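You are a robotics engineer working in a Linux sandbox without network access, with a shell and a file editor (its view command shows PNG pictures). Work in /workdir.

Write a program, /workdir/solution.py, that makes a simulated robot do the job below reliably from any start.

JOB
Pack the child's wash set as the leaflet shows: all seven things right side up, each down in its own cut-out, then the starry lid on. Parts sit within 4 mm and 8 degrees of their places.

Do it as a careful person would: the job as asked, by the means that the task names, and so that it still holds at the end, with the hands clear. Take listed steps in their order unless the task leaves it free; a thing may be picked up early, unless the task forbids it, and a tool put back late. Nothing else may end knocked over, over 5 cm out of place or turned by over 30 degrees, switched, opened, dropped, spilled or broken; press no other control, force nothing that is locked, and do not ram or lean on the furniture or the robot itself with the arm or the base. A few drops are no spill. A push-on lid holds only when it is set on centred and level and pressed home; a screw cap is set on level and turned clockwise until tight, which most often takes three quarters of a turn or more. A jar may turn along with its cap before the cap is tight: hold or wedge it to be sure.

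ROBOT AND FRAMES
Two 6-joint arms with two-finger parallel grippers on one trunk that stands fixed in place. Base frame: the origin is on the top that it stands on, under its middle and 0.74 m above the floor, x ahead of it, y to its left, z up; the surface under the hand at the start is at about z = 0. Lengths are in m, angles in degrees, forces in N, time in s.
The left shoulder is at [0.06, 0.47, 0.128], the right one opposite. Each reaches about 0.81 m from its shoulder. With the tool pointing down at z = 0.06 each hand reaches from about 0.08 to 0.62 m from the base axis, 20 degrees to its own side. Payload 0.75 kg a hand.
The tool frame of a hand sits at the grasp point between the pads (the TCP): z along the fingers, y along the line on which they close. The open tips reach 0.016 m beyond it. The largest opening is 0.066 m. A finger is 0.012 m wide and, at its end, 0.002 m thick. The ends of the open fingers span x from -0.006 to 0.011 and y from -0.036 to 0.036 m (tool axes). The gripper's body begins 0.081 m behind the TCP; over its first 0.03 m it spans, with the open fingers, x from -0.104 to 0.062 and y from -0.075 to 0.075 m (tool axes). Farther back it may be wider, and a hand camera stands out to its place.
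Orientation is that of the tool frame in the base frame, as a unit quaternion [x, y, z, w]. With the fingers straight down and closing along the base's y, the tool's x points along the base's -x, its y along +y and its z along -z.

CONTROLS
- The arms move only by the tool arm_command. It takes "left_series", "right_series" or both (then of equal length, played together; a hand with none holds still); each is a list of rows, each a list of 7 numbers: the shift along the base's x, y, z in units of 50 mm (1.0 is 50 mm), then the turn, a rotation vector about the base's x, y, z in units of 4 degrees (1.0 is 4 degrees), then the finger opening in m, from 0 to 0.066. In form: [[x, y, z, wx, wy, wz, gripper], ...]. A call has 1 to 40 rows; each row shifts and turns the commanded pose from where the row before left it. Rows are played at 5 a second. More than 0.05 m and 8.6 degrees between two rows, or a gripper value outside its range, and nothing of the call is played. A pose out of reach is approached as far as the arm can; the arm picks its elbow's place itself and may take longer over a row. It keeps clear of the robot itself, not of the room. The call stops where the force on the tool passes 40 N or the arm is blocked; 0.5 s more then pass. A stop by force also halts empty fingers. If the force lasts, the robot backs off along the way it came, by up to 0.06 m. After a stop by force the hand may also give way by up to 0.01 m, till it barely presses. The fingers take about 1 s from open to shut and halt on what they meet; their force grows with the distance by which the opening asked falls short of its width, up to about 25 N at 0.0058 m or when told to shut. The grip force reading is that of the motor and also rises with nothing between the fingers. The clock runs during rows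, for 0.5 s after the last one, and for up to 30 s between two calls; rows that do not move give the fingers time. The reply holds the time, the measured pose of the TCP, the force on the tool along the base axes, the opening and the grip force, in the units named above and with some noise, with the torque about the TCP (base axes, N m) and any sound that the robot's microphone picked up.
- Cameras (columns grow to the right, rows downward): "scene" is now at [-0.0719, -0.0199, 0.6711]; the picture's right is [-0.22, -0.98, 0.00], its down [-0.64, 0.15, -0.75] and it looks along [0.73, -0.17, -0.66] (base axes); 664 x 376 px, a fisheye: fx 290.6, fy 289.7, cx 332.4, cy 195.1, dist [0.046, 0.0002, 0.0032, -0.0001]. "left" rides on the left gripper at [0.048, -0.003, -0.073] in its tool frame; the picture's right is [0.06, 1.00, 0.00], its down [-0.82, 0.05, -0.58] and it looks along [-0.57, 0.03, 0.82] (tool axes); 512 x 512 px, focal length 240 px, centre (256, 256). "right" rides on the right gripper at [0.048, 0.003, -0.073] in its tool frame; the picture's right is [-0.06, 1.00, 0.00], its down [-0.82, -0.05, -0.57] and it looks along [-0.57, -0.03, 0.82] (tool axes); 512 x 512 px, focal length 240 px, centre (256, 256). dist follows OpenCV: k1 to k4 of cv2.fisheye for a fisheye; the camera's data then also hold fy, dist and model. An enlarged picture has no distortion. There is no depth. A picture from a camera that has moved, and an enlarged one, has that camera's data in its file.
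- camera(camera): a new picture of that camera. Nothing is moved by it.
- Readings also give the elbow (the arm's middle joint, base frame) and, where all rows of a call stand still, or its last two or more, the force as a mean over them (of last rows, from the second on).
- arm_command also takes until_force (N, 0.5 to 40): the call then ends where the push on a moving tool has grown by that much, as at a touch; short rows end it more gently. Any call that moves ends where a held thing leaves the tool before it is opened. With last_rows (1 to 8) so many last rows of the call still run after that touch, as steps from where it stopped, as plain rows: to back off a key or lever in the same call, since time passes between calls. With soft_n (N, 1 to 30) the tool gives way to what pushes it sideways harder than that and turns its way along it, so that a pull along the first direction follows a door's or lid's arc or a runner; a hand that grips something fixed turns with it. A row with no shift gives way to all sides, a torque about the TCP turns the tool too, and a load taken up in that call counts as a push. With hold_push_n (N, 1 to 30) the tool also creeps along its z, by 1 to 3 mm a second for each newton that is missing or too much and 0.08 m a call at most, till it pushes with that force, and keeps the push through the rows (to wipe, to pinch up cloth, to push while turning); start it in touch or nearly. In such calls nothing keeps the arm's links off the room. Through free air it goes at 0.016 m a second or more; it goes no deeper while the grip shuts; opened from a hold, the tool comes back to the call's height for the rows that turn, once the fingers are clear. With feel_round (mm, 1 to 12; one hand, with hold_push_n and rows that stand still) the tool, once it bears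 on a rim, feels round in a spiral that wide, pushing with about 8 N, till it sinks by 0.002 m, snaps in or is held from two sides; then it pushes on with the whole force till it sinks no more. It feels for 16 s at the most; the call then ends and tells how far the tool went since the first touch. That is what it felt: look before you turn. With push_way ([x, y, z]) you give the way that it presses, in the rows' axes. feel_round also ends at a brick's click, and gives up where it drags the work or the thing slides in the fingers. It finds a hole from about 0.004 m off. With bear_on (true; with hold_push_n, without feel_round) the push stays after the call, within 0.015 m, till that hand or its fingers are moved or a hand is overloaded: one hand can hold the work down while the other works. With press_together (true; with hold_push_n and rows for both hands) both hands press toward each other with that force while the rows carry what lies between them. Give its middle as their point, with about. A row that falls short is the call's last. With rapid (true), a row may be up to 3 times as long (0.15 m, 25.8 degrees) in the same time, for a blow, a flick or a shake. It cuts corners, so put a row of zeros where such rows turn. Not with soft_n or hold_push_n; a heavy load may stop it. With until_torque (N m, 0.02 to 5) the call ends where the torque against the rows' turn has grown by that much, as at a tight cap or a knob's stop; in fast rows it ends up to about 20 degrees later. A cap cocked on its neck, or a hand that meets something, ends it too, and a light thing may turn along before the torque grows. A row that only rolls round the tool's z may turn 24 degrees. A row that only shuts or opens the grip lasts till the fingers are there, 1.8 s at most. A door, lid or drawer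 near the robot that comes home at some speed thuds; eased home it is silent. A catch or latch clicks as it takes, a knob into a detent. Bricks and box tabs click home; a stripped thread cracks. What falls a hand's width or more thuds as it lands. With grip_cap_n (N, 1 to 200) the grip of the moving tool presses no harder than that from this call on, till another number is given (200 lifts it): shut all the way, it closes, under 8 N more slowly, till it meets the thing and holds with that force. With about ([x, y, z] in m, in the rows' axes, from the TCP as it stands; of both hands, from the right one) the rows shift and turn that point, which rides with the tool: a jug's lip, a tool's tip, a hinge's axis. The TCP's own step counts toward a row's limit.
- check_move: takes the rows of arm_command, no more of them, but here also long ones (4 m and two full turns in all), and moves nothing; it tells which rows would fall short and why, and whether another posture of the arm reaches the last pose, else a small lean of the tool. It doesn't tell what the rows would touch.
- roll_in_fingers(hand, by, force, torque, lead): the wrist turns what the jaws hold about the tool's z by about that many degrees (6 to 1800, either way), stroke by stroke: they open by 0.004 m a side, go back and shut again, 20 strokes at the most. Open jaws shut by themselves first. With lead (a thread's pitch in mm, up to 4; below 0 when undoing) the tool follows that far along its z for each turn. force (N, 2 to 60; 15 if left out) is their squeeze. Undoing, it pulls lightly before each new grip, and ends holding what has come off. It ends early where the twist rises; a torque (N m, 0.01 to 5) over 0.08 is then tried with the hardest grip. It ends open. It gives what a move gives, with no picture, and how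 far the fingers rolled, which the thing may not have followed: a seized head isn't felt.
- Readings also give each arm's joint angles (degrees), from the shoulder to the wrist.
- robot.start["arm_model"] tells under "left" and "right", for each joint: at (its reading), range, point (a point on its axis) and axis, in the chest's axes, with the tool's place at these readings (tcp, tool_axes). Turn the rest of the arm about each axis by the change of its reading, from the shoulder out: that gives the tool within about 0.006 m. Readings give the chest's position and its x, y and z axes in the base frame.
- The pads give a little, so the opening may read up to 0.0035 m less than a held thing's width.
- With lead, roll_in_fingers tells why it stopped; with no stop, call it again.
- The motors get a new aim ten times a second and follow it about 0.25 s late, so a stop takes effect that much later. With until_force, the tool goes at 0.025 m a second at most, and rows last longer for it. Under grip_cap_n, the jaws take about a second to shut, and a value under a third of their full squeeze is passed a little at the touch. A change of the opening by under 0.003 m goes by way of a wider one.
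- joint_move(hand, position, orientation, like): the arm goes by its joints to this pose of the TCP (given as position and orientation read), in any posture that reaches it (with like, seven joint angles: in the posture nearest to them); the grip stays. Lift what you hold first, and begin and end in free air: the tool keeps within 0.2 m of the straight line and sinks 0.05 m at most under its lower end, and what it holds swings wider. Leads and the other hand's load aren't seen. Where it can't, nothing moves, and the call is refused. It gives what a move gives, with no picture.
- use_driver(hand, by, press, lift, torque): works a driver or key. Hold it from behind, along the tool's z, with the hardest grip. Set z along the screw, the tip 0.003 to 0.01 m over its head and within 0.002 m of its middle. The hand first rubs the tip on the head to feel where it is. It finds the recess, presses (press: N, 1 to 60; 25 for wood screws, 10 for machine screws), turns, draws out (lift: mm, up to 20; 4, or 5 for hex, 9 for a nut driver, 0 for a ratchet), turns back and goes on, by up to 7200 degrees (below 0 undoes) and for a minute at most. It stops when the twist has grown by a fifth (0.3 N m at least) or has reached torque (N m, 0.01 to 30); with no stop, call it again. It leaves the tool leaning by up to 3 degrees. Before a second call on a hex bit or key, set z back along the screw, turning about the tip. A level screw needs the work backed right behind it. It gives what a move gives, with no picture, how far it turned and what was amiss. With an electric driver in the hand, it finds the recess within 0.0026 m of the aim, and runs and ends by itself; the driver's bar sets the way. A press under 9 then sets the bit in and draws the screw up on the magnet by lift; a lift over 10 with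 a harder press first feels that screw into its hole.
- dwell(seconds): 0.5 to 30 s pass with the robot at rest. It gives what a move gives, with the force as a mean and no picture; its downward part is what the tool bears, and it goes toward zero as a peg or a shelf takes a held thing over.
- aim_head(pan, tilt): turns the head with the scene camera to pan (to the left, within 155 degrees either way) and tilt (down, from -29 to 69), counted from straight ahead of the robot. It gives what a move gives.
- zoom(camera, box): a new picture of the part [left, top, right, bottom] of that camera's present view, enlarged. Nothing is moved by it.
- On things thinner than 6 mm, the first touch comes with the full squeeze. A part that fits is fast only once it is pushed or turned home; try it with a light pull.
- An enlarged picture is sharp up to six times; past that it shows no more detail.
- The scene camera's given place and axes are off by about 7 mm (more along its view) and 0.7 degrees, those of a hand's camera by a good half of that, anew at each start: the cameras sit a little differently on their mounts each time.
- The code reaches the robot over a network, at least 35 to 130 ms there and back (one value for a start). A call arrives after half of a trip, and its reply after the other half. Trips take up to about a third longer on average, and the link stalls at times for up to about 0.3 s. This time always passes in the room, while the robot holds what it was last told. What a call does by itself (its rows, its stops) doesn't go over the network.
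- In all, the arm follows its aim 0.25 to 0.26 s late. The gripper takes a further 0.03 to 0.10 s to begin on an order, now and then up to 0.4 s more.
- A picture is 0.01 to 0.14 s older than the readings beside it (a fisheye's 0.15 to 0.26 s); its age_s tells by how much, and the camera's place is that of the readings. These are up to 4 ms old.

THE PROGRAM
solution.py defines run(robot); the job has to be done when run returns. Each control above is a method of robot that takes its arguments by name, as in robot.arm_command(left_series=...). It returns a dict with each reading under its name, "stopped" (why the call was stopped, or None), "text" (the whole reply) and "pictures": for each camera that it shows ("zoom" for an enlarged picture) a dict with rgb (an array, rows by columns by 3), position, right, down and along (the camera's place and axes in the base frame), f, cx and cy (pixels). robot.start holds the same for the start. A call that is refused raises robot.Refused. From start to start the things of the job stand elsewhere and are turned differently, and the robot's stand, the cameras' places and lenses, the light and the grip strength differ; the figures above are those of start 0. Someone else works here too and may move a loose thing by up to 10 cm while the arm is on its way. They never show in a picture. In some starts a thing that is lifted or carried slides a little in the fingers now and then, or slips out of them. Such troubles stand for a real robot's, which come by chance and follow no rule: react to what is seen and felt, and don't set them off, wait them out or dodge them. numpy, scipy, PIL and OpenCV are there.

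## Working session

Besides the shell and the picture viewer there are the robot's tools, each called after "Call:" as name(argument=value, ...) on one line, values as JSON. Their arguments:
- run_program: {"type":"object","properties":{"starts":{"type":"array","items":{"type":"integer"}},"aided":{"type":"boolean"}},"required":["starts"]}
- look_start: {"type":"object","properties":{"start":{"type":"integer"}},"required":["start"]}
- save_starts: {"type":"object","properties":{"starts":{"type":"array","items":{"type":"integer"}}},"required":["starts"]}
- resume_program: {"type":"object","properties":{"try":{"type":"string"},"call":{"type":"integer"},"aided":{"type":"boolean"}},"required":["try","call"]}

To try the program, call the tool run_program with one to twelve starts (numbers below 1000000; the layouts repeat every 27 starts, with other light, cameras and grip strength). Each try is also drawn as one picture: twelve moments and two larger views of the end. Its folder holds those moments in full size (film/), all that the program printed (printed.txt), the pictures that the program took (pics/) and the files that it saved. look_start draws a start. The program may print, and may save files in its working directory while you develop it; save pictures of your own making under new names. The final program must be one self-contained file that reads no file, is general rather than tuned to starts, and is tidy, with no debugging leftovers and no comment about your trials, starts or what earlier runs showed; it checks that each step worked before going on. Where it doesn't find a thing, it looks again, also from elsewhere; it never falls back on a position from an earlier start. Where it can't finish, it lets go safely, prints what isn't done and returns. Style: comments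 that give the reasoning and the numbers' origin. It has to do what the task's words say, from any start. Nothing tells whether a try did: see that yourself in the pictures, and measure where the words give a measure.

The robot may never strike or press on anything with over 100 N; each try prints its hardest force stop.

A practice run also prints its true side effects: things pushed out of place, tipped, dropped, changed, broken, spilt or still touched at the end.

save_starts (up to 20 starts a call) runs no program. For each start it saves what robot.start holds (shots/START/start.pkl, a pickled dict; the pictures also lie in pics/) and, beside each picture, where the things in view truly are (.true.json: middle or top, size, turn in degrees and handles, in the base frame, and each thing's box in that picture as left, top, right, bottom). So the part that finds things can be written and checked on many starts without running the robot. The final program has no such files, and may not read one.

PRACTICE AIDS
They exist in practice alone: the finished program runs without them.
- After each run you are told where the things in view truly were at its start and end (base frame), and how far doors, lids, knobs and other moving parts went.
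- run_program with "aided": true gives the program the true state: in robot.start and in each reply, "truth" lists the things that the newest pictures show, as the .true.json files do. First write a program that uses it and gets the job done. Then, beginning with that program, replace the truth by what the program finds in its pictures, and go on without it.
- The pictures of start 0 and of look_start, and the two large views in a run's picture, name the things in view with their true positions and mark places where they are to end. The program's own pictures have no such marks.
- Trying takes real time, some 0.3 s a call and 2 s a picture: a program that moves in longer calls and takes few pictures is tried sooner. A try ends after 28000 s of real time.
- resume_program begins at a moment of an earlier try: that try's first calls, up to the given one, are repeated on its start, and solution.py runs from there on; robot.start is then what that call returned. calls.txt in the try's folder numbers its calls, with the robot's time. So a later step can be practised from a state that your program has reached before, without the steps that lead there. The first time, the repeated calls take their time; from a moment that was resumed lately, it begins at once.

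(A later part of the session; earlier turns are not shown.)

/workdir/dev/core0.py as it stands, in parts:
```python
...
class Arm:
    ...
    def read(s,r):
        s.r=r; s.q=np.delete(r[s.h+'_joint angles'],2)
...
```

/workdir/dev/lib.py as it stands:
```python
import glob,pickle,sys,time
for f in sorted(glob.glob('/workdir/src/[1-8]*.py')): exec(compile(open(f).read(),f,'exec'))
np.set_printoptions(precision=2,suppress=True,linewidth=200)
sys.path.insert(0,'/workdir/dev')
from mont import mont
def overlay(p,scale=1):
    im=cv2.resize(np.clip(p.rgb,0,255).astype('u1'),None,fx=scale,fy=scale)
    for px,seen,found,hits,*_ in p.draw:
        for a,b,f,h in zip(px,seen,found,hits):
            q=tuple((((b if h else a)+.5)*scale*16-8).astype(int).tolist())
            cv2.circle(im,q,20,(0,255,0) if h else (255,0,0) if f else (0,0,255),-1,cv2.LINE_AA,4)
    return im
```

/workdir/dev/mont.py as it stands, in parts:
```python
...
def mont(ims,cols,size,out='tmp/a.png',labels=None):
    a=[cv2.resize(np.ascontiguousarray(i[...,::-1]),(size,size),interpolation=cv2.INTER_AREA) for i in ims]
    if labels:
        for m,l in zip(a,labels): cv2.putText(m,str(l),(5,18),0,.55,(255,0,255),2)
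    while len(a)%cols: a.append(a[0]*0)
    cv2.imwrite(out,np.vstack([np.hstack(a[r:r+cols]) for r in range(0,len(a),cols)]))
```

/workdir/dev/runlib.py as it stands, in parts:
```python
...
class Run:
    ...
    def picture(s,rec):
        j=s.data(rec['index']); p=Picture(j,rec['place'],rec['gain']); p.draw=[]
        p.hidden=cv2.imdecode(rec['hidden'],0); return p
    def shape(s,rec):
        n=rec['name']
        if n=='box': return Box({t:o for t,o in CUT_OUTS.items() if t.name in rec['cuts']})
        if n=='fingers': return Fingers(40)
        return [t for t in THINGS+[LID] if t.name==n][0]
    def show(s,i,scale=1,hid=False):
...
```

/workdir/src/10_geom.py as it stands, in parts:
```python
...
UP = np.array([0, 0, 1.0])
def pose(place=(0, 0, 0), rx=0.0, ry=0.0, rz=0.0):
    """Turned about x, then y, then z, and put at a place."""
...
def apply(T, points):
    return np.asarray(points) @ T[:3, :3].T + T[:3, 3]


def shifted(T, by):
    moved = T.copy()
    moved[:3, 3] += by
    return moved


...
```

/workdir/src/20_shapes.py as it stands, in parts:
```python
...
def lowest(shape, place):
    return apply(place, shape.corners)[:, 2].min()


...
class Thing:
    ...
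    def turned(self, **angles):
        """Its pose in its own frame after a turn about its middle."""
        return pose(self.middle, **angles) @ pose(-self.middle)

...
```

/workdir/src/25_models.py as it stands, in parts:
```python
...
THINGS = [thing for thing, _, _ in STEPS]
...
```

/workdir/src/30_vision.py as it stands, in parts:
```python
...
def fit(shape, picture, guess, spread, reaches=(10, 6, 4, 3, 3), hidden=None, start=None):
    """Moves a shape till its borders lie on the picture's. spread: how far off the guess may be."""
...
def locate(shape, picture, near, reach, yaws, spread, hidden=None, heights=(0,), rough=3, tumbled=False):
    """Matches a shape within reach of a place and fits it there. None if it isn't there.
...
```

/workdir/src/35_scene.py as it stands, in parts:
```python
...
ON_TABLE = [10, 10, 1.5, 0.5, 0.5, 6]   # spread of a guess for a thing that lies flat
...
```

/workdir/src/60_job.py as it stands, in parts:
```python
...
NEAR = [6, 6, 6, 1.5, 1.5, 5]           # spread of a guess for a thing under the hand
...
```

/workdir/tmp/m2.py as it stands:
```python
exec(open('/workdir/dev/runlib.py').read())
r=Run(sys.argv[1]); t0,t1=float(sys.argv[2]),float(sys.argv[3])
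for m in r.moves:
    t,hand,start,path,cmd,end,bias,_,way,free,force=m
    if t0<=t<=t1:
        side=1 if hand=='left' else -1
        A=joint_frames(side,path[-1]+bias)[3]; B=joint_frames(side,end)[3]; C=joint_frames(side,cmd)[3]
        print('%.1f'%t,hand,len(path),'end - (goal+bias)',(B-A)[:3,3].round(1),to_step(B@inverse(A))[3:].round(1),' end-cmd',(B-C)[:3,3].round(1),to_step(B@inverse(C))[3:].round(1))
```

```bash
cd /workdir && python3 tmp/m2.py 021_start43 195 260 | cut -c1-150; grep SETB runs/021_start43/log.txt; python3 tmp/m2.py 021_start43 340 440 | cut -c1-150
```

```text
195.7 left 4 end - (goal+bias) [ 0.6 -1.6  1.3] [-0.2  0.   0.1]  end-cmd [-1.4  3.2 -8.8] [1.2 0.6 0. ]
197.2 left 1 end - (goal+bias) [ 0.4 -1.   2.7] [-0.3  0.   0. ]  end-cmd [-1.5  3.7 -7.5] [ 1.1  0.6 -0. ]
200.2 left 4 end - (goal+bias) [ 0.2 -0.1  1.3] [ 0.3 -0.   0.1]  end-cmd [  1.4   4.1 -24.3] [2.9 1.1 0.7]
206.1 left 20 end - (goal+bias) [0.2 0.  1. ] [-0.1  0.1 -0.2]  end-cmd [ 3.5 -2.3 -4.7] [ 0.4  0.9 -0.2]
221.2 left 22 end - (goal+bias) [ 1.6 -0.9  0.4] [-0.  -0.4  0. ]  end-cmd [ 0.4 -0.2  0.1] [0.1 0.  0.7]
223.2 left 4 end - (goal+bias) [ 2.9  0.5 -0. ] [ 0.1 -0.4  0.4]  end-cmd [ 1.1  0.8 -0.2] [ 0.4 -0.   0.2]
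224.4 left 1 end - (goal+bias) [ 2.3 -0.6 -0.2] [ 0.1 -0.5 -0.1]  end-cmd [ 0.7  0.9 -3.3] [ 0.4  0.5 -0.1]
225.8 left 2 end - (goal+bias) [ 3.1 -2.2  6. ] [ 0.2 -0.6  0.1]  end-cmd [ 1.2 -1.9  5.9] [ 0.5 -0.2 -0.1]
227.2 left 2 end - (goal+bias) [ 3.4 -2.5  6.2] [ 0.1 -0.6 -0. ]  end-cmd [-2.9 -1.4  4.1] [ 0.5  0.3 -0.1]
228.7 left 2 end - (goal+bias) [ 3.5 -2.4  6.3] [ 0.1 -0.6 -0.1]  end-cmd [-2.9 -1.3  4.3] [ 0.5  0.3 -0.1]
229.9 left 1 end - (goal+bias) [ 4.5 -2.5  6.6] [ 0.3 -0.5 -0.2]  end-cmd [-1.9 -1.4  4.7] [ 0.6  0.4 -0.2]
231.1 left 1 end - (goal+bias) [ 4.5 -1.9  6.2] [ 0.4 -0.7  0.1]  end-cmd [-1.9 -0.7  4.3] [ 0.6  0.1 -0.5]
232.7 left 2 end - (goal+bias) [ 4.5 -2.9  7.1] [ 0.2 -0.5  0. ]  end-cmd [ 1.  -2.1  4.5] [ 0.8  0.8 -0.1]
233.9 left 1 end - (goal+bias) [ 4.6 -2.3  7. ] [ 0.3 -0.6  0.1]  end-cmd [-1.8 -1.2  5. ] [0.6 0.3 0. ]
237.3 left 5 end - (goal+bias) [ 3.3 -0.5  6.1] [ 0.7 -0.3 -0.2]  end-cmd [-1.7  0.3  0.3] [ 0.9  1.3 -0.4]
244.3 left 25 end - (goal+bias) [ 1.3 -0.8  4.9] [ 1.1 -0.1 -0.3]  end-cmd [ 3.2  2.6 -5.5] [ 2.2  0.2 -0.2]
246.9 left 3 end - (goal+bias) [ 0.8 -2.3  4.9] [ 0.5  0.1 -0.2]  end-cmd [ 3.8  0.4 -1.5] [1.5 0.1 0.3]
248.3 left 2 end - (goal+bias) [1.1 0.7 2.3] [1.2 0.  0.1]  end-cmd [  3.5   4.5 -18.8] [3.3 0.3 0.2]
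249.7 left 2 end - (goal+bias) [ 1.9 -0.6  5.4] [0.8 0.1 0.1]  end-cmd [  3.8   6.7 -20.2] [3.7 0.5 0.1]
250.9 left 1 end - (goal+bias) [ 1.3 -0.6  5.3] [ 0.5 -0.1  0.1]  end-cmd [ 3.5  4.7 -5.3] [1.9 0.1 0.1]
252.3 left 2 end - (goal+bias) [ 1.4 -0.6  4.8] [ 0.8 -0.  -0.1]  end-cmd [ 3.6  4.8 -5.7] [ 2.2  0.1 -0. ]
253.8 left 2 end - (goal+bias) [ 1.1 -1.   5.7] [ 0.5 -0.1 -0.3]  end-cmd [ 3.3  4.5 -4.9] [ 2.   0.1 -0.2]
255.2 left 2 end - (goal+bias) [ 1.3 -2.   8.8] [ 0.1 -0.  -0.3]  end-cmd [ 0.5  3.4 -1.8] [ 1.5  0.1 -0.6]
256.8 left 3 end - (goal+bias) [ 1.5 -3.5 12.7] [-0.1 -0.1  0. ]  end-cmd [0.7 1.9 2.1] [ 1.4  0.1 -0.3]
260.0 left 5 end - (goal+bias) [ 4.8 -0.3  6.5] [ 0.7 -0.   0.3]  end-cmd [  0.7   3.2 -19.8] [ 3.5  0.5 -0.3]
  28.5 SETBACK the box has been moved
 127.0 SETBACK I lost sight of the balm tin
340.7 left 26 end - (goal+bias) [0.8 0.4 3.9] [-0.1  0.2  0.3]  end-cmd [ 2.5  4.  -5.8] [1.  0.5 0.9]
343.6 left 4 end - (goal+bias) [ 1.4 -1.3  6.3] [-0.6  0.1  0.2]  end-cmd [3.8 1.5 0.6] [0.4 0.2 0.2]
345.2 left 3 end - (goal+bias) [ 1.6 -1.5  6.4] [-0.4  0.2  0. ]  end-cmd [ 3.6  4.3 -3.1] [1.1 0.4 0. ]
346.7 left 2 end - (goal+bias) [ 1.5 -1.6  8. ] [-0.6  0.2  0. ]  end-cmd [ 3.6  4.3 -1.5] [0.9 0.4 0. ]
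348.3 left 3 end - (goal+bias) [ 3.3 -2.7 10.6] [-0.8 -0.   0.2]  end-cmd [5.3 3.3 1.1] [0.6 0.2 0.2]
351.5 left 5 end - (goal+bias) [ 1.7 -1.   6.6] [ 0.1  0.3 -0.2]  end-cmd [  1.8   3.2 -17.1] [2.8 0.5 0. ]
357.2 left 23 end - (goal+bias) [2.2 0.1 7.3] [-0.5  0.5  0.2]  end-cmd [ 3.8 -1.4 -2.3] [0.3 2.  0.2]
364.8 right 21 end - (goal+bias) [ 0.8 -0.5  1. ] [0.1 0.  0. ]  end-cmd [ 2.4 -6.6 -6.6] [-1.5  0.2  0. ]
367.0 right 4 end - (goal+bias) [1.2 0.8 1.1] [ 0.2 -0.2 -0.1]  end-cmd [ 2.5 -1.7 -2.7] [-0.5  0.1 -0.3]
368.2 right 1 end - (goal+bias) [1.5 0.8 0.8] [ 0.1 -0.1 -0.1]  end-cmd [  3.1  -2.7 -13.4] [-1.8  0.3 -0.4]
369.5 right 1 end - (goal+bias) [ 0.6 -0.3  0.2] [ 0.  -0.1  0. ]  end-cmd [  2.3  -3.8 -14. ] [-1.9  0.3  0. ]
371.1 right 2 end - (goal+bias) [-0.1  0.7  0.1] [-0.1  0.   0.3]  end-cmd [-2.2 -1.2 -3.5] [-0.9  0.   0.4]
375.2 right 5 end - (goal+bias) [-0.2 -1.4 -0.5] [-0.4  0.2 -0.2]  end-cmd [ -0.6  -6.  -18.5] [-2.8  0.5 -0.4]
377.4 right 5 end - (goal+bias) [-0.3 -0.5  0.1] [-0.1 -0.2  0.2]  end-cmd [ -3.9  -1.5 -13.7] [-1.9  0.9  0.2]
379.2 right 3 end - (goal+bias) [1.1 0.1 0.8] [-0.1 -0.2  0.2]  end-cmd [ 1.6 -2.6 -2.7] [-0.8  0.3  0. ]
380.7 right 1 end - (goal+bias) [0.9 0.  0.7] [ 0.2 -0.1  0.2]  end-cmd [ 0.4 -6.2 -6.3] [-0.9  0.4 -0.4]
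382.7 right 4 end - (goal+bias) [0.8 0.9 3.5] [ 0.2 -0.1  0.2]  end-cmd [ 0.2 -5.5 -3.5] [-1.   0.5  0.2]
384.2 right 1 end - (goal+bias) [ 1.1 -0.1  4.2] [ 0.2 -0.2  0.1]  end-cmd [-1.5 -5.6 -2.8] [-1.   0.4  0.1]
387.0 right 4 end - (goal+bias) [ 0.6 -0.5  0. ] [-0.1 -0.  -0. ]  end-cmd [  1.1  -5.9 -17.7] [-2.3  0.9 -0.6]
391.9 right 18 end - (goal+bias) [-0.2  0.2  0.4] [-0.1  0.1  0. ]  end-cmd [ 1.8  1.3 -8.9] [-0.6  1.7  0. ]
397.2 left 9 end - (goal+bias) [ 4.1 -1.3  5.3] [-0.   0.4 -0.1]  end-cmd [ 2.2 -2.   4.2] [ 0.1  0.8 -0.2]
399.3 left 4 end - (goal+bias) [ 4.8 -0.8  6. ] [-0.1  0.2 -0. ]  end-cmd [3.8 0.9 5. ] [-0.   0.6  0.1]
400.9 left 2 end - (goal+bias) [ 3.1 -2.5  6.7] [-0.3  0.4 -0. ]  end-cmd [ 2.2 -0.3  5.7] [-0.2  0.8  0.4]
402.1 left 1 end - (goal+bias) [ 3.1 -0.4  6. ] [ 0.1  0.4 -0.3]  end-cmd [-3.3  0.5  1.7] [ 0.3  1.2 -0.3]
403.3 left 1 end - (goal+bias) [ 3.2 -1.3  6.5] [-0.2  0.4  0.2]  end-cmd [-2.   2.5  2.2] [0.3 1.2 0.2]
404.5 left 1 end - (goal+bias) [ 2.6 -0.8  6. ] [ 0.1  0.4 -0.2]  end-cmd [-3.9  0.2  1.8] [ 0.3  1.3 -0.2]
405.7 left 1 end - (goal+bias) [3.  0.1 5.7] [-0.1  0.8  0.2]  end-cmd [-3.5  1.1  1.5] [ 0.3  1.5 -0.3]
407.2 left 1 end - (goal+bias) [ 3.9 -2.2  8. ] [-0.1  0.2 -0.2]  end-cmd [1.4 0.6 2.3] [0.4 1.5 0.3]
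408.4 left 1 end - (goal+bias) [ 3.2 -0.3  5.9] [-0.2  0.7  0.2]  end-cmd [-3.3  0.6  1.7] [ 0.2  1.5 -0.2]
409.6 left 1 end - (goal+bias) [ 3.2 -1.6  6. ] [-0.1  0.8 -0.1]  end-cmd [-2.   2.2  1.8] [0.2 1.6 0.2]
410.9 left 1 end - (goal+bias) [ 3.2 -0.1  5.7] [ 0.1  0.5 -0.1]  end-cmd [-3.3  0.8  1.5] [ 0.4  1.3 -0.4]
412.3 left 2 end - (goal+bias) [ 3.1 -2.   5.3] [-0.1  0.8  0.1]  end-cmd [-2.2  1.8  1. ] [0.4 1.6 0.2]
416.2 left 5 end - (goal+bias) [ 1.6 -1.3  4.8] [-0.   0.8 -0.3]  end-cmd [-3.3  0.3 -4.9] [ 0.5  2.3 -0.5]
421.5 left 20 end - (goal+bias) [ 1.  -0.9  3.2] [ 0.9  0.6 -0.3]  end-cmd [ 3.1  3.3 -8.9] [2.1 1.2 0.3]
423.3 left 3 end - (goal+bias) [ 2.2 -1.7  3.5] [0.6 0.4 0.2]  end-cmd [  3.4   3.8 -21.4] [3.  1.6 0.7]
424.5 left 1 end - (goal+bias) [ 1.3 -0.2  2.6] [ 0.8  0.4 -0.1]  end-cmd [  2.6   4.2 -22. ] [2.9 1.6 0.5]
426.8 left 5 end - (goal+bias) [ 1.7 -0.6  5.2] [ 0.6  0.1 -0.2]  end-cmd [ 2.2  5.1 -7. ] [2.  0.8 0.1]
428.5 left 2 end - (goal+bias) [ 1.4 -0.6  5.1] [ 0.2  0.4 -0. ]  end-cmd [-0.9  3.7 -7.1] [ 1.5  1.1 -0. ]
431.5 left 4 end - (goal+bias) [3.4 0.3 5.4] [ 0.5  0.6 -0.1]  end-cmd [ -1.6   1.5 -24.2] [ 3.   2.  -0.6]
437.2 left 22 end - (goal+bias) [ 0.6 -1.5  6.6] [-0.3  0.3 -0.1]  end-cmd [ 3.8 -3.6  1. ] [ 0.3  1.2 -0.7]
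```

```bash
cd /workdir && cat dev/v.py dev/runlib.py | head -90; python3 dev/v.py 023_start0 400 4 298.8 320.7 337.3 372.8 389.7 403.3 431.9 441.2
```

```text
# python3 dev/v.py RUN size cols  t1 t2 ... (times) or i12 (index)
import sys
exec(open('/workdir/dev/runlib.py').read())
r=Run(sys.argv[1]); size=int(sys.argv[2]); cols=int(sys.argv[3]); idx=[]
for a in sys.argv[4:]:
    if a[0]=='i': idx.append(int(a[1:]))
    else:
        f=r.at(float(a))
        if not f:
            f=[max(q['index'] for q in r.fits if q['t']<float(a))+1]
        idx+=f
mont([r.show(i,2 if size>600 else 1) for i in idx],min(cols,len(idx)),size,labels=idx); print(idx)
exec(open('/workdir/dev/lib.py').read())
import json,os
from PIL import Image
class Run:
    def __init__(s,name):
        s.dir="/workdir/runs/"+name
        d=pickle.load(open(s.dir+'/fits.pkl','rb')); s.fits,s.moves=d[:2]; s.locates=d[2] if len(d)>2 else []
        s.files=[f for f in sorted(glob.glob(s.dir+'/pics/*.png'),key=lambda f:int(os.path.basename(f).split('_')[0])) if not os.path.basename(f).startswith('000_')]
    def data(s,i):
        f=s.files[i]; j=json.load(open(f[:-4]+'.json')); j['rgb']=np.array(Image.open(f).convert('RGB')); return j
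    def picture(s,rec):
        j=s.data(rec['index']); p=Picture(j,rec['place'],rec['gain']); p.draw=[]
        p.hidden=cv2.imdecode(rec['hidden'],0); return p
    def shape(s,rec):
        n=rec['name']
        if n=='box': return Box({t:o for t,o in CUT_OUTS.items() if t.name in rec['cuts']})
        if n=='fingers': return Fingers(40)
        return [t for t in THINGS+[LID] if t.name==n][0]
    def show(s,i,scale=1,hid=False):
        recs=[r for r in s.fits if r['index']==i]
        if not recs: return s.data(i)['rgb']
        p=s.picture(recs[0]); last={}
        for r in recs:
            if r['name'] not in last or r['share']>last[r['name']]['share']: last[r['name']]=r
        p.draw=[r['draw'] for r in last.values()]
        if hid: p.rgb[cv2.imdecode(recs[-1]['hidden'],0)>0]*=0.6
        return overlay(p,scale)
    def at(s,t,name=None):
        return sorted({r['index'] for r in s.fits+s.locates if abs(r['t']-t)<0.06 and (name is None or r['name']==name)})
[73, 74, 75, 76, 77, 78, 83, 84, 85, 90, 91]
```

View /workdir/tmp/a.png

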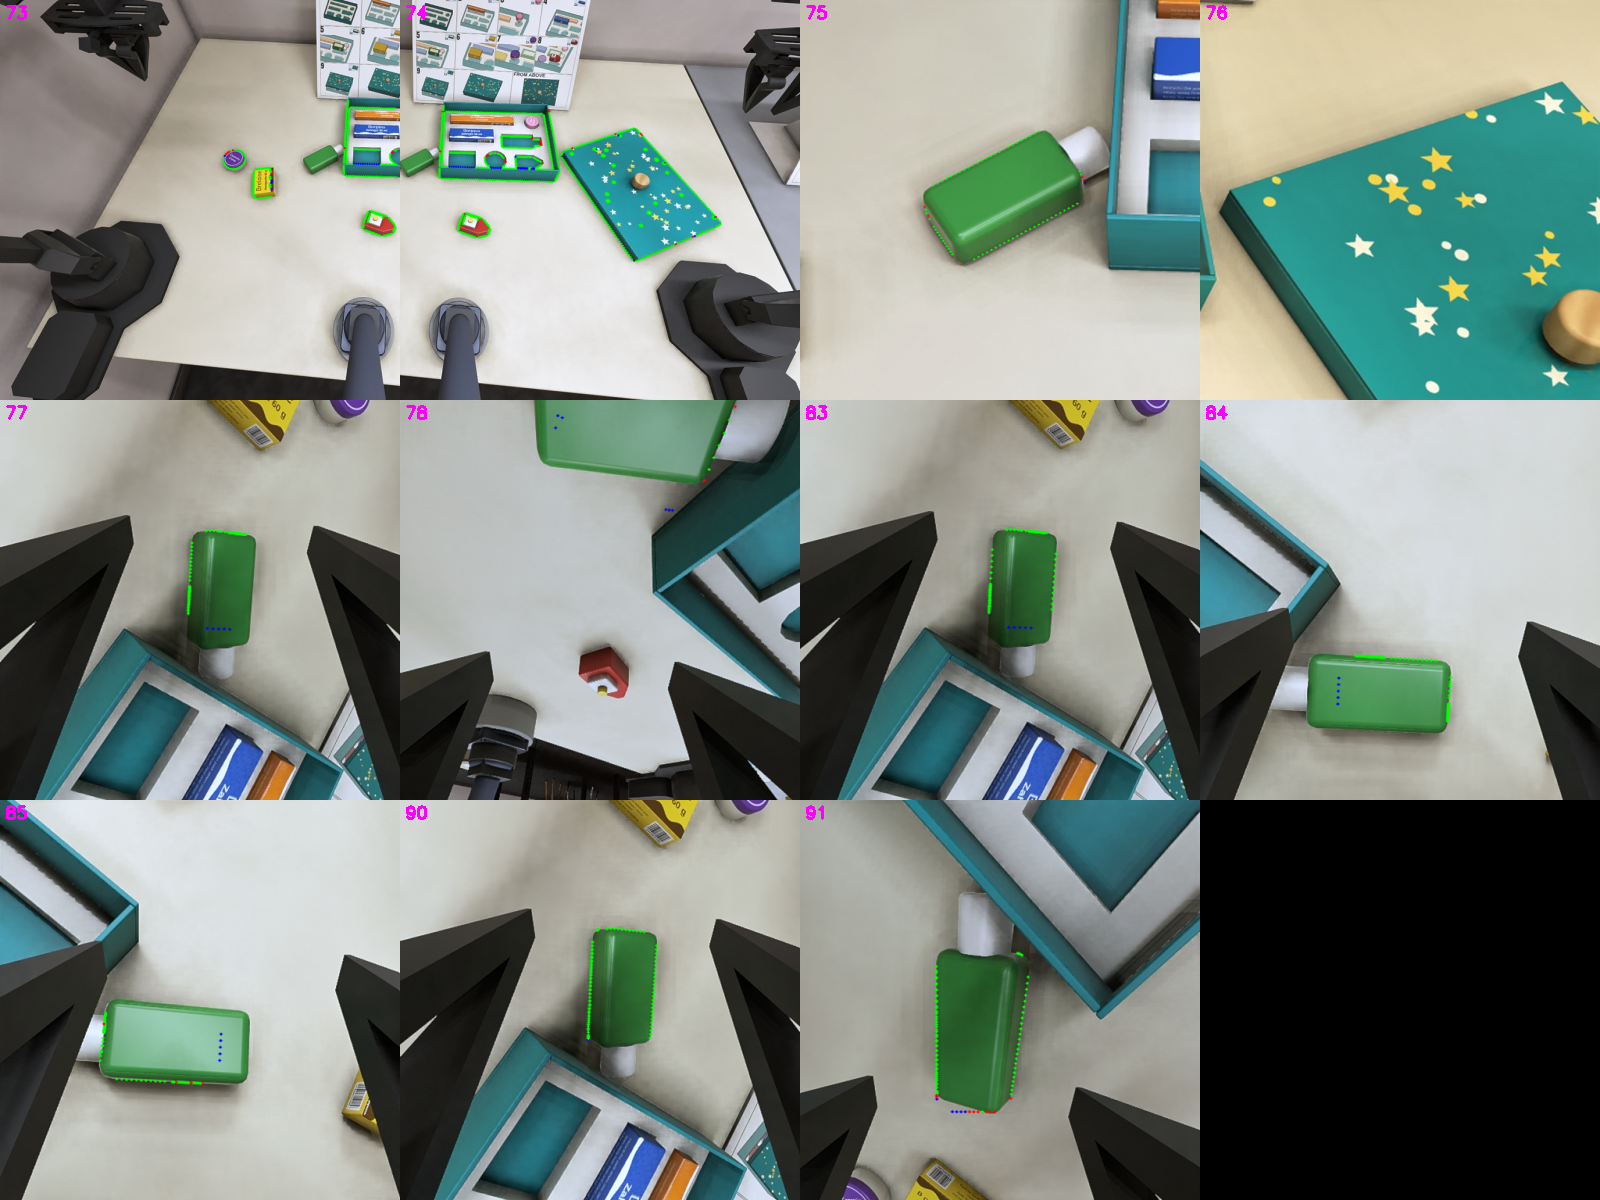

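```bash
cd /workdir && cat > tmp/f1.py <<'EOF'
exec(open('/workdir/dev/runlib.py').read())
r=Run(sys.argv[1])
for i in map(int,sys.argv[2:]):
    print('picture',i)
    for f in r.fits:
        if f['index']==i:
            s=r.shape(f); P=f['result']
            print(' ',f['name'],'share %.2f hits %3d'%(f['share'],f['hits']),'middle',apply(P,getattr(s,'middle',[0,0,0])).round(0),'up',P[2,:3].round(2),'x',P[:3,0].round(2),'lowest %.0f'%lowest(s,P),'| guess up',f['guess'][2,:3].round(2))
EOF
python3 tmp/f1.py 023_start0 75 77 | cut -c1-190
```

```text
picture 75
  shampoo share 0.18 hits  24 middle [367. 140.  13.] up [-0.  0.  1.] x [-0.62  0.79 -0.  ] lowest -0 | guess up [0. 0. 1.]
  shampoo share 0.18 hits  24 middle [366. 141.  13.] up [0. 0. 1.] x [-0.62  0.79  0.  ] lowest 0 | guess up [0. 0. 1.]
  shampoo share 0.19 hits  29 middle [366. 142.  13.] up [ 0. -0.  1.] x [ 0.62 -0.79  0.  ] lowest -0 | guess up [0. 0. 1.]
  shampoo share 0.19 hits  29 middle [366. 142.  13.] up [ 0. -0.  1.] x [ 0.62 -0.79  0.  ] lowest -0 | guess up [0. 0. 1.]
  shampoo share 0.17 hits  26 middle [366. 141.  13.] up [-0.  0.  1.] x [ 0.62 -0.79 -0.  ] lowest -0 | guess up [0. 0. 1.]
  shampoo share 0.18 hits  27 middle [367. 140.  13.] up [-0.  0.  1.] x [ 0.62 -0.79 -0.  ] lowest -0 | guess up [-0. -0.  1.]
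  shampoo share 0.67 hits  58 middle [333. 121.  25.] up [ 0.06 -0.97 -0.23] x [ 0.59 -0.81  0.06] lowest 1 | guess up [ 0. -1. -0.]
  shampoo share 0.75 hits  65 middle [337. 123.  19.] up [ 0.1   0.15 -0.98] x [ 0.56 -0.82  0.1 ] lowest -1 | guess up [ 0.  0. -1.]
  shampoo share 0.93 hits  66 middle [333. 121.  27.] up [ 0.22 -0.95 -0.2 ] x [ 0.49 -0.85  0.22] lowest -4 | guess up [ 0.38 -0.92 -0.  ]
  shampoo share 0.72 hits  73 middle [331. 118.  30.] up [-0.72  0.51 -0.47] x [-0.    0.69 -0.72] lowest -23 | guess up [-0.71  0.5  -0.5 ]
  shampoo share 0.81 hits  87 middle [321. 117.  45.] up [ 0.09 -0.51 -0.86] x [ 0.57 -0.81  0.09] lowest 20 | guess up [ 0.   -0.38 -0.92]
  shampoo share 0.77 hits  67 middle [334. 122.  23.] up [ 0.12  0.19 -0.97] x [ 0.55 -0.83  0.12] lowest 2 | guess up [ 0.    0.38 -0.92]
  shampoo share 0.79 hits  56 middle [341. 124.  13.] up [-0.19  0.09 -0.98] x [ 0.69 -0.69 -0.19] lowest -9 | guess up [-0.38  0.   -0.92]
  shampoo share 0.64 hits  56 middle [332. 120.  28.] up [ 0.05  0.22 -0.97] x [ 0.59 -0.8   0.05] lowest 9 | guess up [ 0.38  0.   -0.92]
  shampoo share 0.79 hits  80 middle [324. 115.  43.] up [-0.23 -0.51 -0.83] x [ 0.7  -0.67 -0.23] lowest 13 | guess up [-0.38 -0.35 -0.85]
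  shampoo share 0.23 hits  16 middle [333. 136.  23.] up [ 1.   -0.04  0.03] x [-0.   -0.05  1.  ] lowest -16 | guess up [1. 0. 0.]
  shampoo share 0.23 hits  16 middle [333. 136.  23.] up [ 1.   -0.04  0.03] x [-0.   -0.05  1.  ] lowest -16 | guess up [1. 0. 0.]
  shampoo share 0.23 hits  16 middle [333. 136.  23.] up [ 1.   -0.04  0.03] x [-0.   -0.05  1.  ] lowest -16 | guess up [1. 0. 0.]
  shampoo share 0.23 hits  16 middle [333. 136.  23.] up [ 1.   -0.04  0.03] x [-0.   -0.05  1.  ] lowest -16 | guess up [ 1.  0. -0.]
  shampoo share 0.23 hits  16 middle [333. 136.  23.] up [ 1.   -0.04  0.03] x [-0.   -0.05  1.  ] lowest -16 | guess up [ 1.  0. -0.]
  shampoo share 0.23 hits  16 middle [333. 136.  23.] up [ 1.   -0.04  0.03] x [-0.   -0.05  1.  ] lowest -16 | guess up [ 1. -0. -0.]
  shampoo share 0.23 hits  16 middle [333. 136.  23.] up [ 1.   -0.04  0.03] x [-0.   -0.05  1.  ] lowest -16 | guess up [ 1. -0. -0.]
  shampoo share 0.23 hits  16 middle [333. 136.  23.] up [ 1.   -0.04  0.03] x [-0.   -0.05  1.  ] lowest -16 | guess up [ 1. -0.  0.]
  shampoo share 0.17 hits  17 middle [333. 137.  24.] up [ 1.    0.01 -0.01] x [-0.    0.02  1.  ] lowest -14 | guess up [1. 0. 0.]
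  shampoo share 0.17 hits  17 middle [333. 137.  24.] up [ 1.    0.01 -0.01] x [-0.    0.02  1.  ] lowest -14 | guess up [1. 0. 0.]
  shampoo share 0.17 hits  17 middle [333. 137.  24.] up [ 1.    0.01 -0.01] x [-0.    0.02  1.  ] lowest -14 | guess up [ 1.  0. -0.]
  shampoo share 0.17 hits  17 middle [333. 137.  24.] up [ 1.    0.01 -0.01] x [-0.    0.02  1.  ] lowest -14 | guess up [ 1.  0. -0.]
  shampoo share 0.17 hits  17 middle [333. 137.  24.] up [ 1.    0.01 -0.01] x [-0.    0.02  1.  ] lowest -14 | guess up [ 1. -0. -0.]
  shampoo share 0.17 hits  17 middle [333. 137.  24.] up [ 1.    0.01 -0.01] x [-0.    0.02  1.  ] lowest -14 | guess up [ 1. -0. -0.]
  shampoo share 0.17 hits  17 middle [333. 137.  24.] up [ 1.    0.01 -0.01] x [-0.    0.02  1.  ] lowest -14 | guess up [ 1. -0.  0.]
  shampoo share 0.86 hits  83 middle [318. 119.  47.] up [ 0.03  0.51 -0.86] x [-0.63  0.77  0.03] lowest 24 | guess up [-0.09  0.51 -0.86]
  shampoo share 0.38 hits  38 middle [324. 119.  49.] up [ 0.09 -0.9   0.43] x [ 0.56 -0.82  0.09] lowest 22 | guess up [ 0.09 -0.86  0.51]
  shampoo share 0.39 hits  52 middle [316. 118.  51.] up [-0.03 -1.    0.09] x [-0.6   0.8  -0.03] lowest 28 | guess up [-0.09 -0.86 -0.51]
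  shampoo share 0.50 hits  86 middle [320. 116.  47.] up [0.09 0.51 0.86] x [ 0.57 -0.82  0.09] lowest 22 | guess up [0.09 0.51 0.86]
  shampoo share 0.51 hits  83 middle [318. 119.  46.] up [ 0.02 -0.51  0.86] x [-0.63  0.78  0.02] lowest 24 | guess up [-0.09 -0.51  0.86]
  shampoo share 0.39 hits  39 middle [322. 119.  51.] up [ 0.1   0.91 -0.41] x [ 0.56 -0.82  0.1 ] lowest 24 | guess up [ 0.09  0.86 -0.51]
  shampoo share 0.85 hits  56 middle [320. 118.  45.] up [ 0.02  0.99 -0.11] x [-0.63  0.78  0.02] lowest 23 | guess up [-0.09  0.86  0.51]
picture 77
  shampoo share 0.33 hits  20 middle [322. 123.  43.] up [ 0.08 -0.5  -0.86] x [ 0.57 -0.82  0.08] lowest 18 | guess up [ 0.09 -0.51 -0.86]
  shampoo share 0.70 hits  67 middle [332. 132.  15.] up [-0.   -0.44 -0.9 ] x [ 0.6 -0.8 -0. ] lowest -5 | guess up [ 0.09 -0.51 -0.86]
  shampoo share 0.33 hits  20 middle [323. 123.  43.] up [ 0.04 -0.51 -0.86] x [ 0.59 -0.81  0.04] lowest 20 | guess up [ 0.09 -0.51 -0.86]
  shampoo share 0.71 hits  68 middle [333. 132.  15.] up [ 0.    0.44 -0.9 ] x [-0.6  0.8  0. ] lowest -6 | guess up [ 0.    0.44 -0.9 ]
  shampoo share 0.71 hits  68 middle [333. 132.  15.] up [ 0.    0.44 -0.9 ] x [-0.6  0.8  0. ] lowest -6 | guess up [ 0.    0.44 -0.9 ]
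  shampoo share 0.70 hits  50 middle [330. 124.  25.] up [-0.01 -1.    0.01] x [ 0.61 -0.79 -0.01] lowest 4 | guess up [-0.   -0.9   0.44]
  shampoo share 0.36 hits  49 middle [329. 124.  26.] up [ 0.01 -1.   -0.04] x [-0.61  0.8   0.01] lowest 6 | guess up [ 0.   -0.9  -0.44]
  shampoo share 0.41 hits  67 middle [333. 132.  15.] up [-0.01  0.44  0.9 ] x [ 0.6  -0.8  -0.01] lowest -6 | guess up [-0.    0.44  0.9 ]
  shampoo share 0.41 hits  67 middle [333. 132.  15.] up [ 0.01 -0.44  0.9 ] x [-0.6   0.8   0.01] lowest -6 | guess up [ 0.   -0.44  0.9 ]
  shampoo share 0.36 hits  49 middle [329. 124.  26.] up [-0.01  1.   -0.04] x [ 0.61 -0.79 -0.01] lowest 6 | guess up [-0.    0.9  -0.44]
  shampoo share 0.70 hits  50 middle [330. 124.  25.] up [0.   1.   0.01] x [-0.6  0.8  0. ] lowest 4 | guess up [0.   0.9  0.44]
  shampoo share 0.44 hits  24 middle [338. 108.  49.] up [ 0.92  0.06 -0.38] x [-0.34  0.19  0.92] lowest 7 | guess up [ 0.92  0.15 -0.35]
  shampoo share 0.42 hits  23 middle [338. 108.  49.] up [ 0.92 -0.09  0.37] x [-0.34  0.17  0.92] lowest 7 | guess up [ 0.92 -0.15  0.35]
  shampoo share 0.25 hits  18 middle [339. 104.  47.] up [ 0.9  -0.27  0.35] x [-0.43  0.11  0.9 ] lowest 3 | guess up [ 0.92 -0.27  0.27]
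  shampoo share 0.34 hits  27 middle [342. 105.  43.] up [ 0.9   0.24 -0.35] x [-0.41  0.12  0.9 ] lowest -1 | guess up [ 0.92  0.27 -0.27]
  shampoo share 0.39 hits  26 middle [341. 101.  42.] up [0.9  0.32 0.31] x [-0.32 -0.31  0.9 ] lowest -3 | guess up [0.92 0.27 0.27]
  shampoo share 0.35 hits  21 middle [342. 103.  44.] up [ 0.92  0.33 -0.2 ] x [-0.38 -0.02  0.92] lowest -0 | guess up [ 0.92  0.35 -0.15]
  shampoo share 0.34 hits  26 middle [341. 102.  40.] up [ 0.89 -0.28 -0.35] x [-0.29 -0.35  0.89] lowest -4 | guess up [ 0.92 -0.27 -0.27]
  shampoo share 0.93 hits  81 middle [313. 119.  46.] up [-0.89 -0.07 -0.44] x [ 0.31  0.33 -0.89] lowest -12 | guess up [-0.92  0.   -0.38]
  shampoo share 0.93 hits  81 middle [313. 119.  46.] up [-0.89  0.07  0.44] x [ 0.31  0.33 -0.89] lowest -12 | guess up [-0.92  0.    0.38]
  shampoo share 0.02 hits   2 middle [333. 106.  45.] up [1.   0.01 0.03] x [-0.01  0.03  1.  ] lowest 7 | guess up [1. 0. 0.]
  shampoo share 0.02 hits   2 middle [333. 106.  45.] up [1.   0.01 0.03] x [-0.01  0.03  1.  ] lowest 7 | guess up [1. 0. 0.]
  shampoo share 0.02 hits   2 middle [333. 106.  45.] up [1.   0.01 0.03] x [-0.01  0.03  1.  ] lowest 7 | guess up [1. 0. 0.]
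  shampoo share 0.02 hits   2 middle [333. 109.  46.] up [1.   0.04 0.07] x [ 0.   -0.08  1.  ] lowest 6 | guess up [ 1.  0. -0.]
  shampoo share 0.02 hits   2 middle [333. 109.  46.] up [1.   0.04 0.07] x [ 0.   -0.08  1.  ] lowest 6 | guess up [ 1.  0. -0.]
  shampoo share 0.02 hits   2 middle [333. 109.  46.] up [1.   0.04 0.07] x [ 0.   -0.08  1.  ] lowest 6 | guess up [ 1. -0. -0.]
  shampoo share 0.02 hits   2 middle [333. 109.  46.] up [1.   0.04 0.07] x [ 0.   -0.08  1.  ] lowest 6 | guess up [ 1. -0. -0.]
  shampoo share 0.02 hits   2 middle [333. 106.  45.] up [1.   0.01 0.03] x [-0.01  0.03  1.  ] lowest 7 | guess up [ 1. -0.  0.]
  shampoo share 0.26 hits  38 middle [292. 101.  56.] up [-0.98 -0.05  0.17] x [-0.17 -0.07 -0.98] lowest -4 | guess up [-1.  0.  0.]
  shampoo share 0.26 hits  38 middle [292. 101.  56.] up [-0.98 -0.05  0.17] x [-0.17 -0.07 -0.98] lowest -4 | guess up [-1.  0.  0.]
  shampoo share 0.26 hits  38 middle [292. 101.  56.] up [-0.98 -0.05  0.17] x [-0.17 -0.07 -0.98] lowest -4 | guess up [-1.  0.  0.]
  shampoo share 0.26 hits  38 middle [292. 101.  56.] up [-0.98 -0.05  0.17] x [-0.17 -0.07 -0.98] lowest -4 | guess up [-1.  0. -0.]
  shampoo share 0.26 hits  38 middle [292. 101.  56.] up [-0.98 -0.05  0.17] x [-0.17 -0.07 -0.98] lowest -4 | guess up [-1.  0. -0.]
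  shampoo share 0.26 hits  38 middle [292. 101.  56.] up [-0.98 -0.05  0.17] x [-0.17 -0.07 -0.98] lowest -4 | guess up [-1. -0. -0.]
  shampoo share 0.26 hits  38 middle [292. 101.  56.] up [-0.98 -0.05  0.17] x [-0.17 -0.07 -0.98] lowest -4 | guess up [-1. -0. -0.]
  shampoo share 0.93 hits  71 middle [313. 119.  46.] up [ 0.89 -0.07  0.44] x [-0.31 -0.33  0.89] lowest 4 | guess up [ 0.89 -0.07  0.44]
  shampoo share 0.40 hits  35 middle [318. 121.  52.] up [-0.9   0.44 -0.07] x [ 0.31  0.32 -0.9 ] lowest -6 | guess up [-0.89  0.44 -0.07]
  shampoo share 0.67 hits  51 middle [318. 125.  47.] up [0.87 0.44 0.23] x [-0.19 -0.46  0.87] lowest 2 | guess up [0.89 0.44 0.07]
  shampoo share 0.93 hits  81 middle [313. 119.  46.] up [-0.89 -0.07 -0.44] x [ 0.31  0.33 -0.89] lowest -12 | guess up [-0.89 -0.07 -0.44]
  shampoo share 0.93 hits  71 middle [313. 119.  46.] up [ 0.89  0.07 -0.44] x [-0.31 -0.33  0.89] lowest 4 | guess up [ 0.89  0.07 -0.44]
  shampoo share 0.40 hits  35 middle [318. 121.  51.] up [-0.9  -0.44  0.06] x [ 0.31  0.32 -0.9 ] lowest -6 | guess up [-0.89 -0.44  0.07]
  shampoo share 0.68 hits  53 middle [318. 125.  47.] up [ 0.87 -0.44 -0.24] x [-0.18 -0.47  0.87] lowest 2 | guess up [ 0.89 -0.44 -0.07]
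```

```bash
cd /workdir && grep -H DROP runs/*/log.txt | sed 's/runs\///; s/\/log.txt//' | awk '{print}' | cut -c1-110 | grep -v ", 0)\]" ; echo; grep -H DROP runs/*/log.txt | wc -l; cat tmp/d3.py
```

```text
016_start2: 201.3 DROP tooth gel carton [([0.431, 0.329, 0.015], 90)]
016_start3: 544.1 DROP bath boat [([0.263, 0.078, 0.041], 43)]
016_start5: 468.3 DROP lid [([0.299, -0.144, 0.047], 13)]
016_start8: 121.5 DROP balm tin [([0.132, 0.226, 0.011], 180)]
023_start0: 291.2 DROP shampoo [([0.352, 0.115, 0.013], 180)]
023_start1: 309.3 DROP soap carton [([0.3, 0.104, 0.037], 57)]
023_start1: 546.8 DROP lid [([0.338, -0.129, 0.062], 14)]
023_start11: 463.0 DROP lid [([0.321, -0.122, 0.063], 9)]
023_start4:  96.8 DROP balm tin [([0.295, 0.05, 0.021], 90)]
023_start4: 426.2 DROP soap carton [([0.332, 0.17, 0.026], 32)]
023_start6: 186.6 DROP tooth gel carton [([0.348, 0.087, 0.04], 27)]
023_start6: 421.1 DROP lid [([0.371, -0.103, 0.063], 9)]
023_start9:  96.6 DROP balm tin [([0.33, 0.151, 0.011], 180)]

39
exec(open('/workdir/dev/runlib.py').read())
from multiprocessing import Pool
cv2.setNumThreads(1)
cases=pickle.load(open('/workdir/tmp/drops.pkl','rb'))
def one(c):
    k,name,centre,tilt,z,place,gain=c
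    thing=[t for t in THINGS if t.name==name][0]
    j=json.load(open(z[:-4]+'.json')); j['rgb']=np.array(Image.open(z).convert('RGB'))
    # the head's correction, as the job has it
    files=sorted(glob.glob(os.path.dirname(z)+'/*scene.json'),key=lambda f:int(os.path.basename(f).split('_')[0]))
    given=camera_pose(json.load(open([f for f in files if int(os.path.basename(f).split('_')[0])<int(os.path.basename(z).split('_')[0])][-1])))
    corr=[l for l in open(os.path.dirname(z)+'/../log.txt') if 'correction' in l][0].split('correction')[1].strip(' []\n')
    p=Picture(j,given@from_step(np.array(corr.split(),float)),gain)
    t0=time.time()
    ray=centre-p.place[:3,3]; mid=centre+ray*(28-centre[2])/ray[2]
    near=pose(mid-thing.middle+[4,-3,0])
    yaws=np.arange(0,360/min(thing.turns,2) if thing.turns!=ROUND else 360,np.clip(900/thing.size[0],6,15))
    f=locate(thing,p,near,25,yaws,[8,8,15,15,15,10],rough=4,tumbled=True)
    if not f: return '%s %s tilt %d NONE'%(k,name,tilt),np.clip(p.rgb,0,255).astype('u1'),True
    c=apply(f.place,(thing.corners.min(0)+thing.corners.max(0))/2)
    p.draw=[]; fit(thing,p,f.place,[1,1,1,1,1,1],(3,))
    bad=abs(tilt_of(f.place)-tilt)>10 or np.linalg.norm(c-centre)>24
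    im=overlay(p); h=im.shape[0]
    return '%s %s tilt %d/%.0f off %s share %.2f hits %d score %.2f  %.1fs'%(k,name,tilt,tilt_of(f.place),(c-centre).round(),f.share,f.hits,f.score,time.time()-t0),im[h//6:-h//6,h//6:-h//6],bad
sel=[c for c in cases if len(sys.argv)<2 or c[3]>0 or c[2][2]>21]
with Pool(2) as P: res=P.map(one,sel)
for t,im,bad in res:
    if bad or len(sys.argv)>1: print('BAD' if bad else '   ',t)
print(sum(r[2] for r in res),'bad of',len(res))
b=[r for r in res if r[2]]
if b: mont([r[1] for r in b],4,300,labels=[r[0][:14] for r in b])
```

```bash
cd /workdir && cat > tmp/f2.py <<'EOF'
exec(open('/workdir/dev/runlib.py').read())
r=Run('023_start0'); thing=THINGS[3]; ims=[]
for i in (75,77,84,85,90,91):
    rec=[l for l in r.locates if l['index']==i][0]; p=r.picture(rec)
    for name,turn in (('down',thing.turned(rx=180)),('side',shifted(thing.turned(rx=90),7*UP))):
        near=pose((345,125,0))@turn
        f=locate(thing,p,near,30,np.arange(-70,-35,3),ON_TABLE if i==75 else NEAR,None,(0,) if i==75 else (-6,0,6))
        p.draw=[]
        if f: fit(thing,p,f.place,[1,1,1,1,1,1],(3,)); print(i,name,'%.2f'%f.share,f.hits,f.misses,apply(f.place,thing.middle).round(),f.place[2,:3].round(2),round(lowest(thing,f.place)))
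        else: print(i,name,None)
        if name=='down': ims.append(overlay(p))
mont(ims,3,520)
EOF
python3 tmp/f2.py
```

```text
75 down 0.85 74 13 [342. 124.  11.] [-0.  0. -1.] -2
75 side None
77 down 1.00 71 0 [345. 124.   8.] [-0. -0. -1.] -5
77 side None
84 down 1.00 96 0 [342. 132.   6.] [-0.01 -0.02 -1.  ] -7
84 side 0.68 65 31 [334. 129.  20.] [-0.   -1.   -0.02] -1
85 down 0.91 87 9 [341. 133.   8.] [ 0.01  0.01 -1.  ] -5
85 side 0.68 63 30 [350. 132.  19.] [-0.    1.    0.01] -1
90 down 1.00 71 0 [345. 124.   8.] [-0. -0. -1.] -5
90 side None
91 down 1.00 68 0 [340. 123.  10.] [ 0.    0.01 -1.  ] -3
91 side None
```

View /workdir/tmp/a.png

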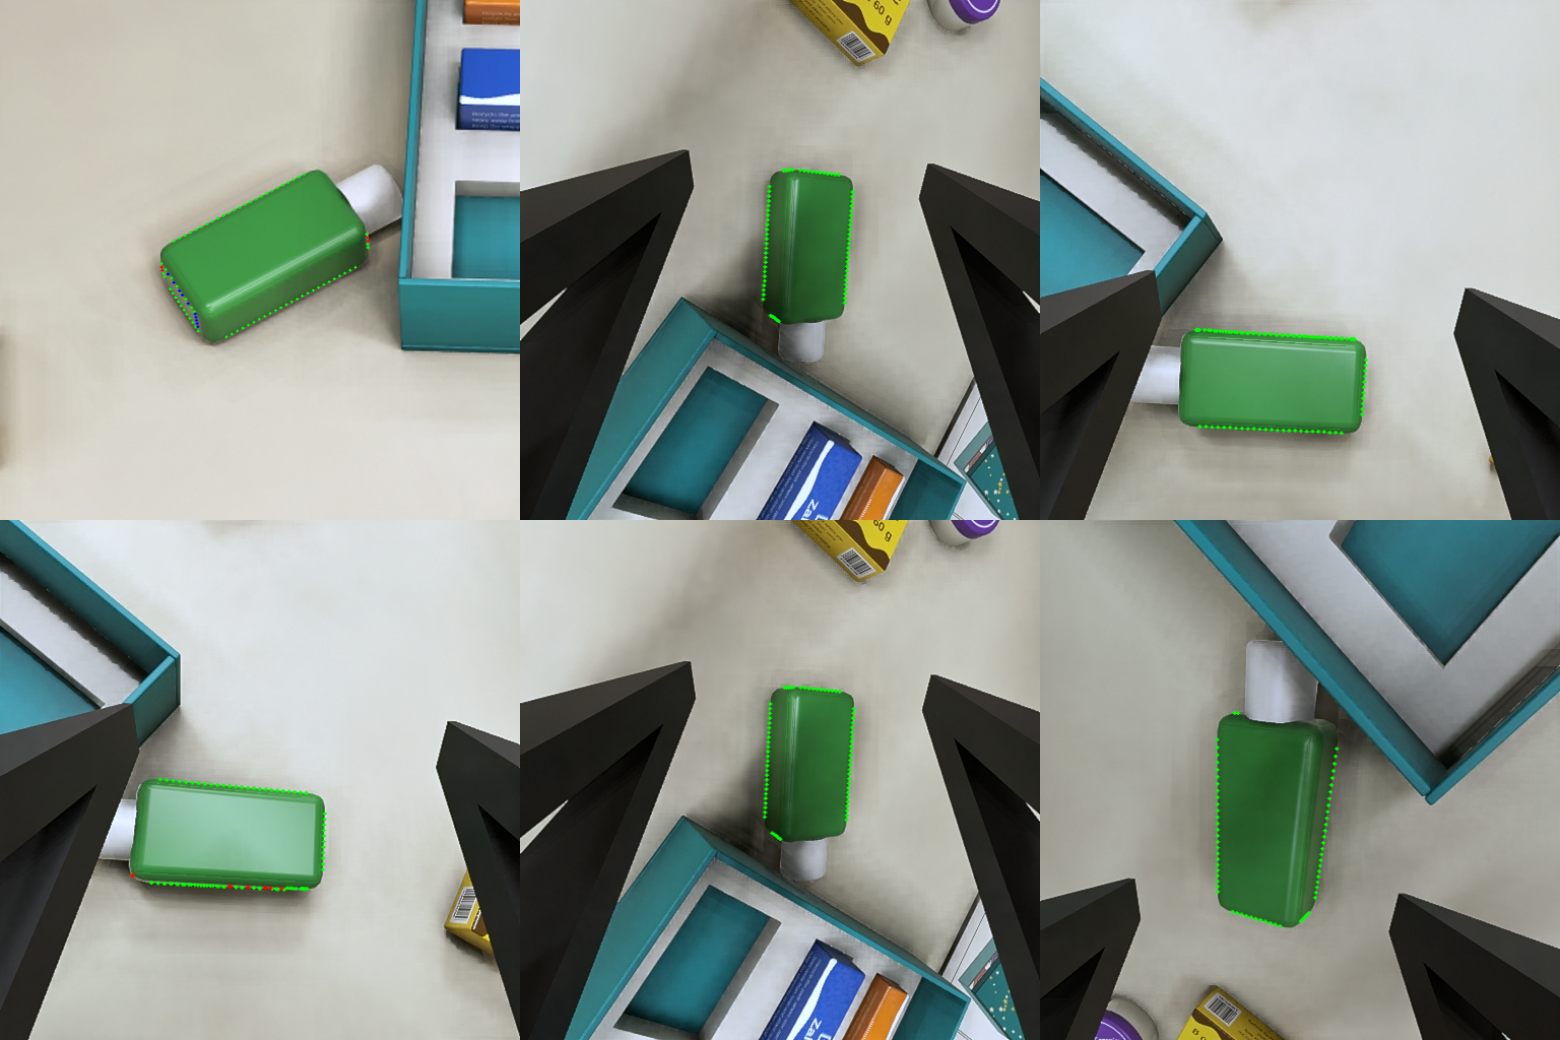

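```bash
cd /workdir && grep -n -E "balm|SETB|DROP" runs/023_start9/log.txt | sed -n 8,50p | cut -c1-170; cat > tmp/f3.py <<'EOF'
exec(open('/workdir/dev/runlib.py').read())
r=Run(sys.argv[1]); idx=list(map(int,sys.argv[3:]))
mont([r.show(i) for i in idx],4,int(sys.argv[2]),labels=idx)
EOF
python3 - <<'EOF'
exec(open('/workdir/dev/runlib.py').read())
r=Run('023_start9')
print(sorted({(f['index'],round(f['t'])) for f in r.fits if 90<f['t']<200}))
EOF
```

```text
106:  83.4 sight balm tin 0.84 1.00 36 [2.7 2.9 3.6 0.2 0.2 5.0]
110:  87.7 track balm tin 0.86 31 [0.1 -0.1 0.5 -0.3 0.3 0.2]
112:  89.1 track balm tin 0.89 32 [0.1 -0.1 0.1 -0.5 0.6 0.1]
113:  90.5 gripped balm tin 32.70 [-0.1 -0.8 0.3 -0.6 0.6 0.0]
114:  92.5 held balm tin 0.91 21 [0.1 0.1 -0.7 5.1 3.1 0.0] 32.70
116:  96.6 DROP balm tin [([0.33, 0.151, 0.011], 180)]
117:  96.6 SETBACK dropped
121: 103.6 search balm tin
128: 103.6 search balm tin
130: 103.6 search balm tin
132: 103.6 search balm tin
134: 115.8 search balm tin
136: 118.5 search balm tin
138: 122.5 search balm tin
140: 125.6 search balm tin
142: 128.1 search balm tin
145: 135.7 search balm tin
147: 139.1 search balm tin
149: 143.5 search balm tin
151: 146.2 search balm tin
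153: 149.8 search balm tin
155: 153.3 search balm tin
157: 158.9 SETBACK I can't find the balm tin
160: 158.9 search balm tin
167: 158.9 search balm tin
169: 158.9 search balm tin
171: 158.9 search balm tin
173: 172.5 search balm tin
175: 175.1 search balm tin
177: 179.2 search balm tin
179: 182.2 search balm tin
181: 184.7 search balm tin
184: 192.1 search balm tin
186: 195.9 search balm tin
188: 200.7 search balm tin
190: 203.3 search balm tin
192: 207.0 search balm tin
194: 210.4 search balm tin
196: 216.1 SETBACK I can't find the balm tin
199: 216.1 search balm tin
253: 264.3 search balm tin
282: 306.4 search balm tin
324: 346.8 search balm tin
[(29, 92), (31, 104), (32, 104), (34, 104), (35, 104), (37, 104), (38, 104), (41, 104), (42, 104), (55, 150), (59, 159), (60, 159), (62, 159), (63, 159), (65, 159), (66, 159), (68, 159), (69, 159)]
```

```bash
cd /workdir && python3 tmp/f3.py 023_start9 400 31 43 44 45 46 47 50 55
```

```text
(no output)
```

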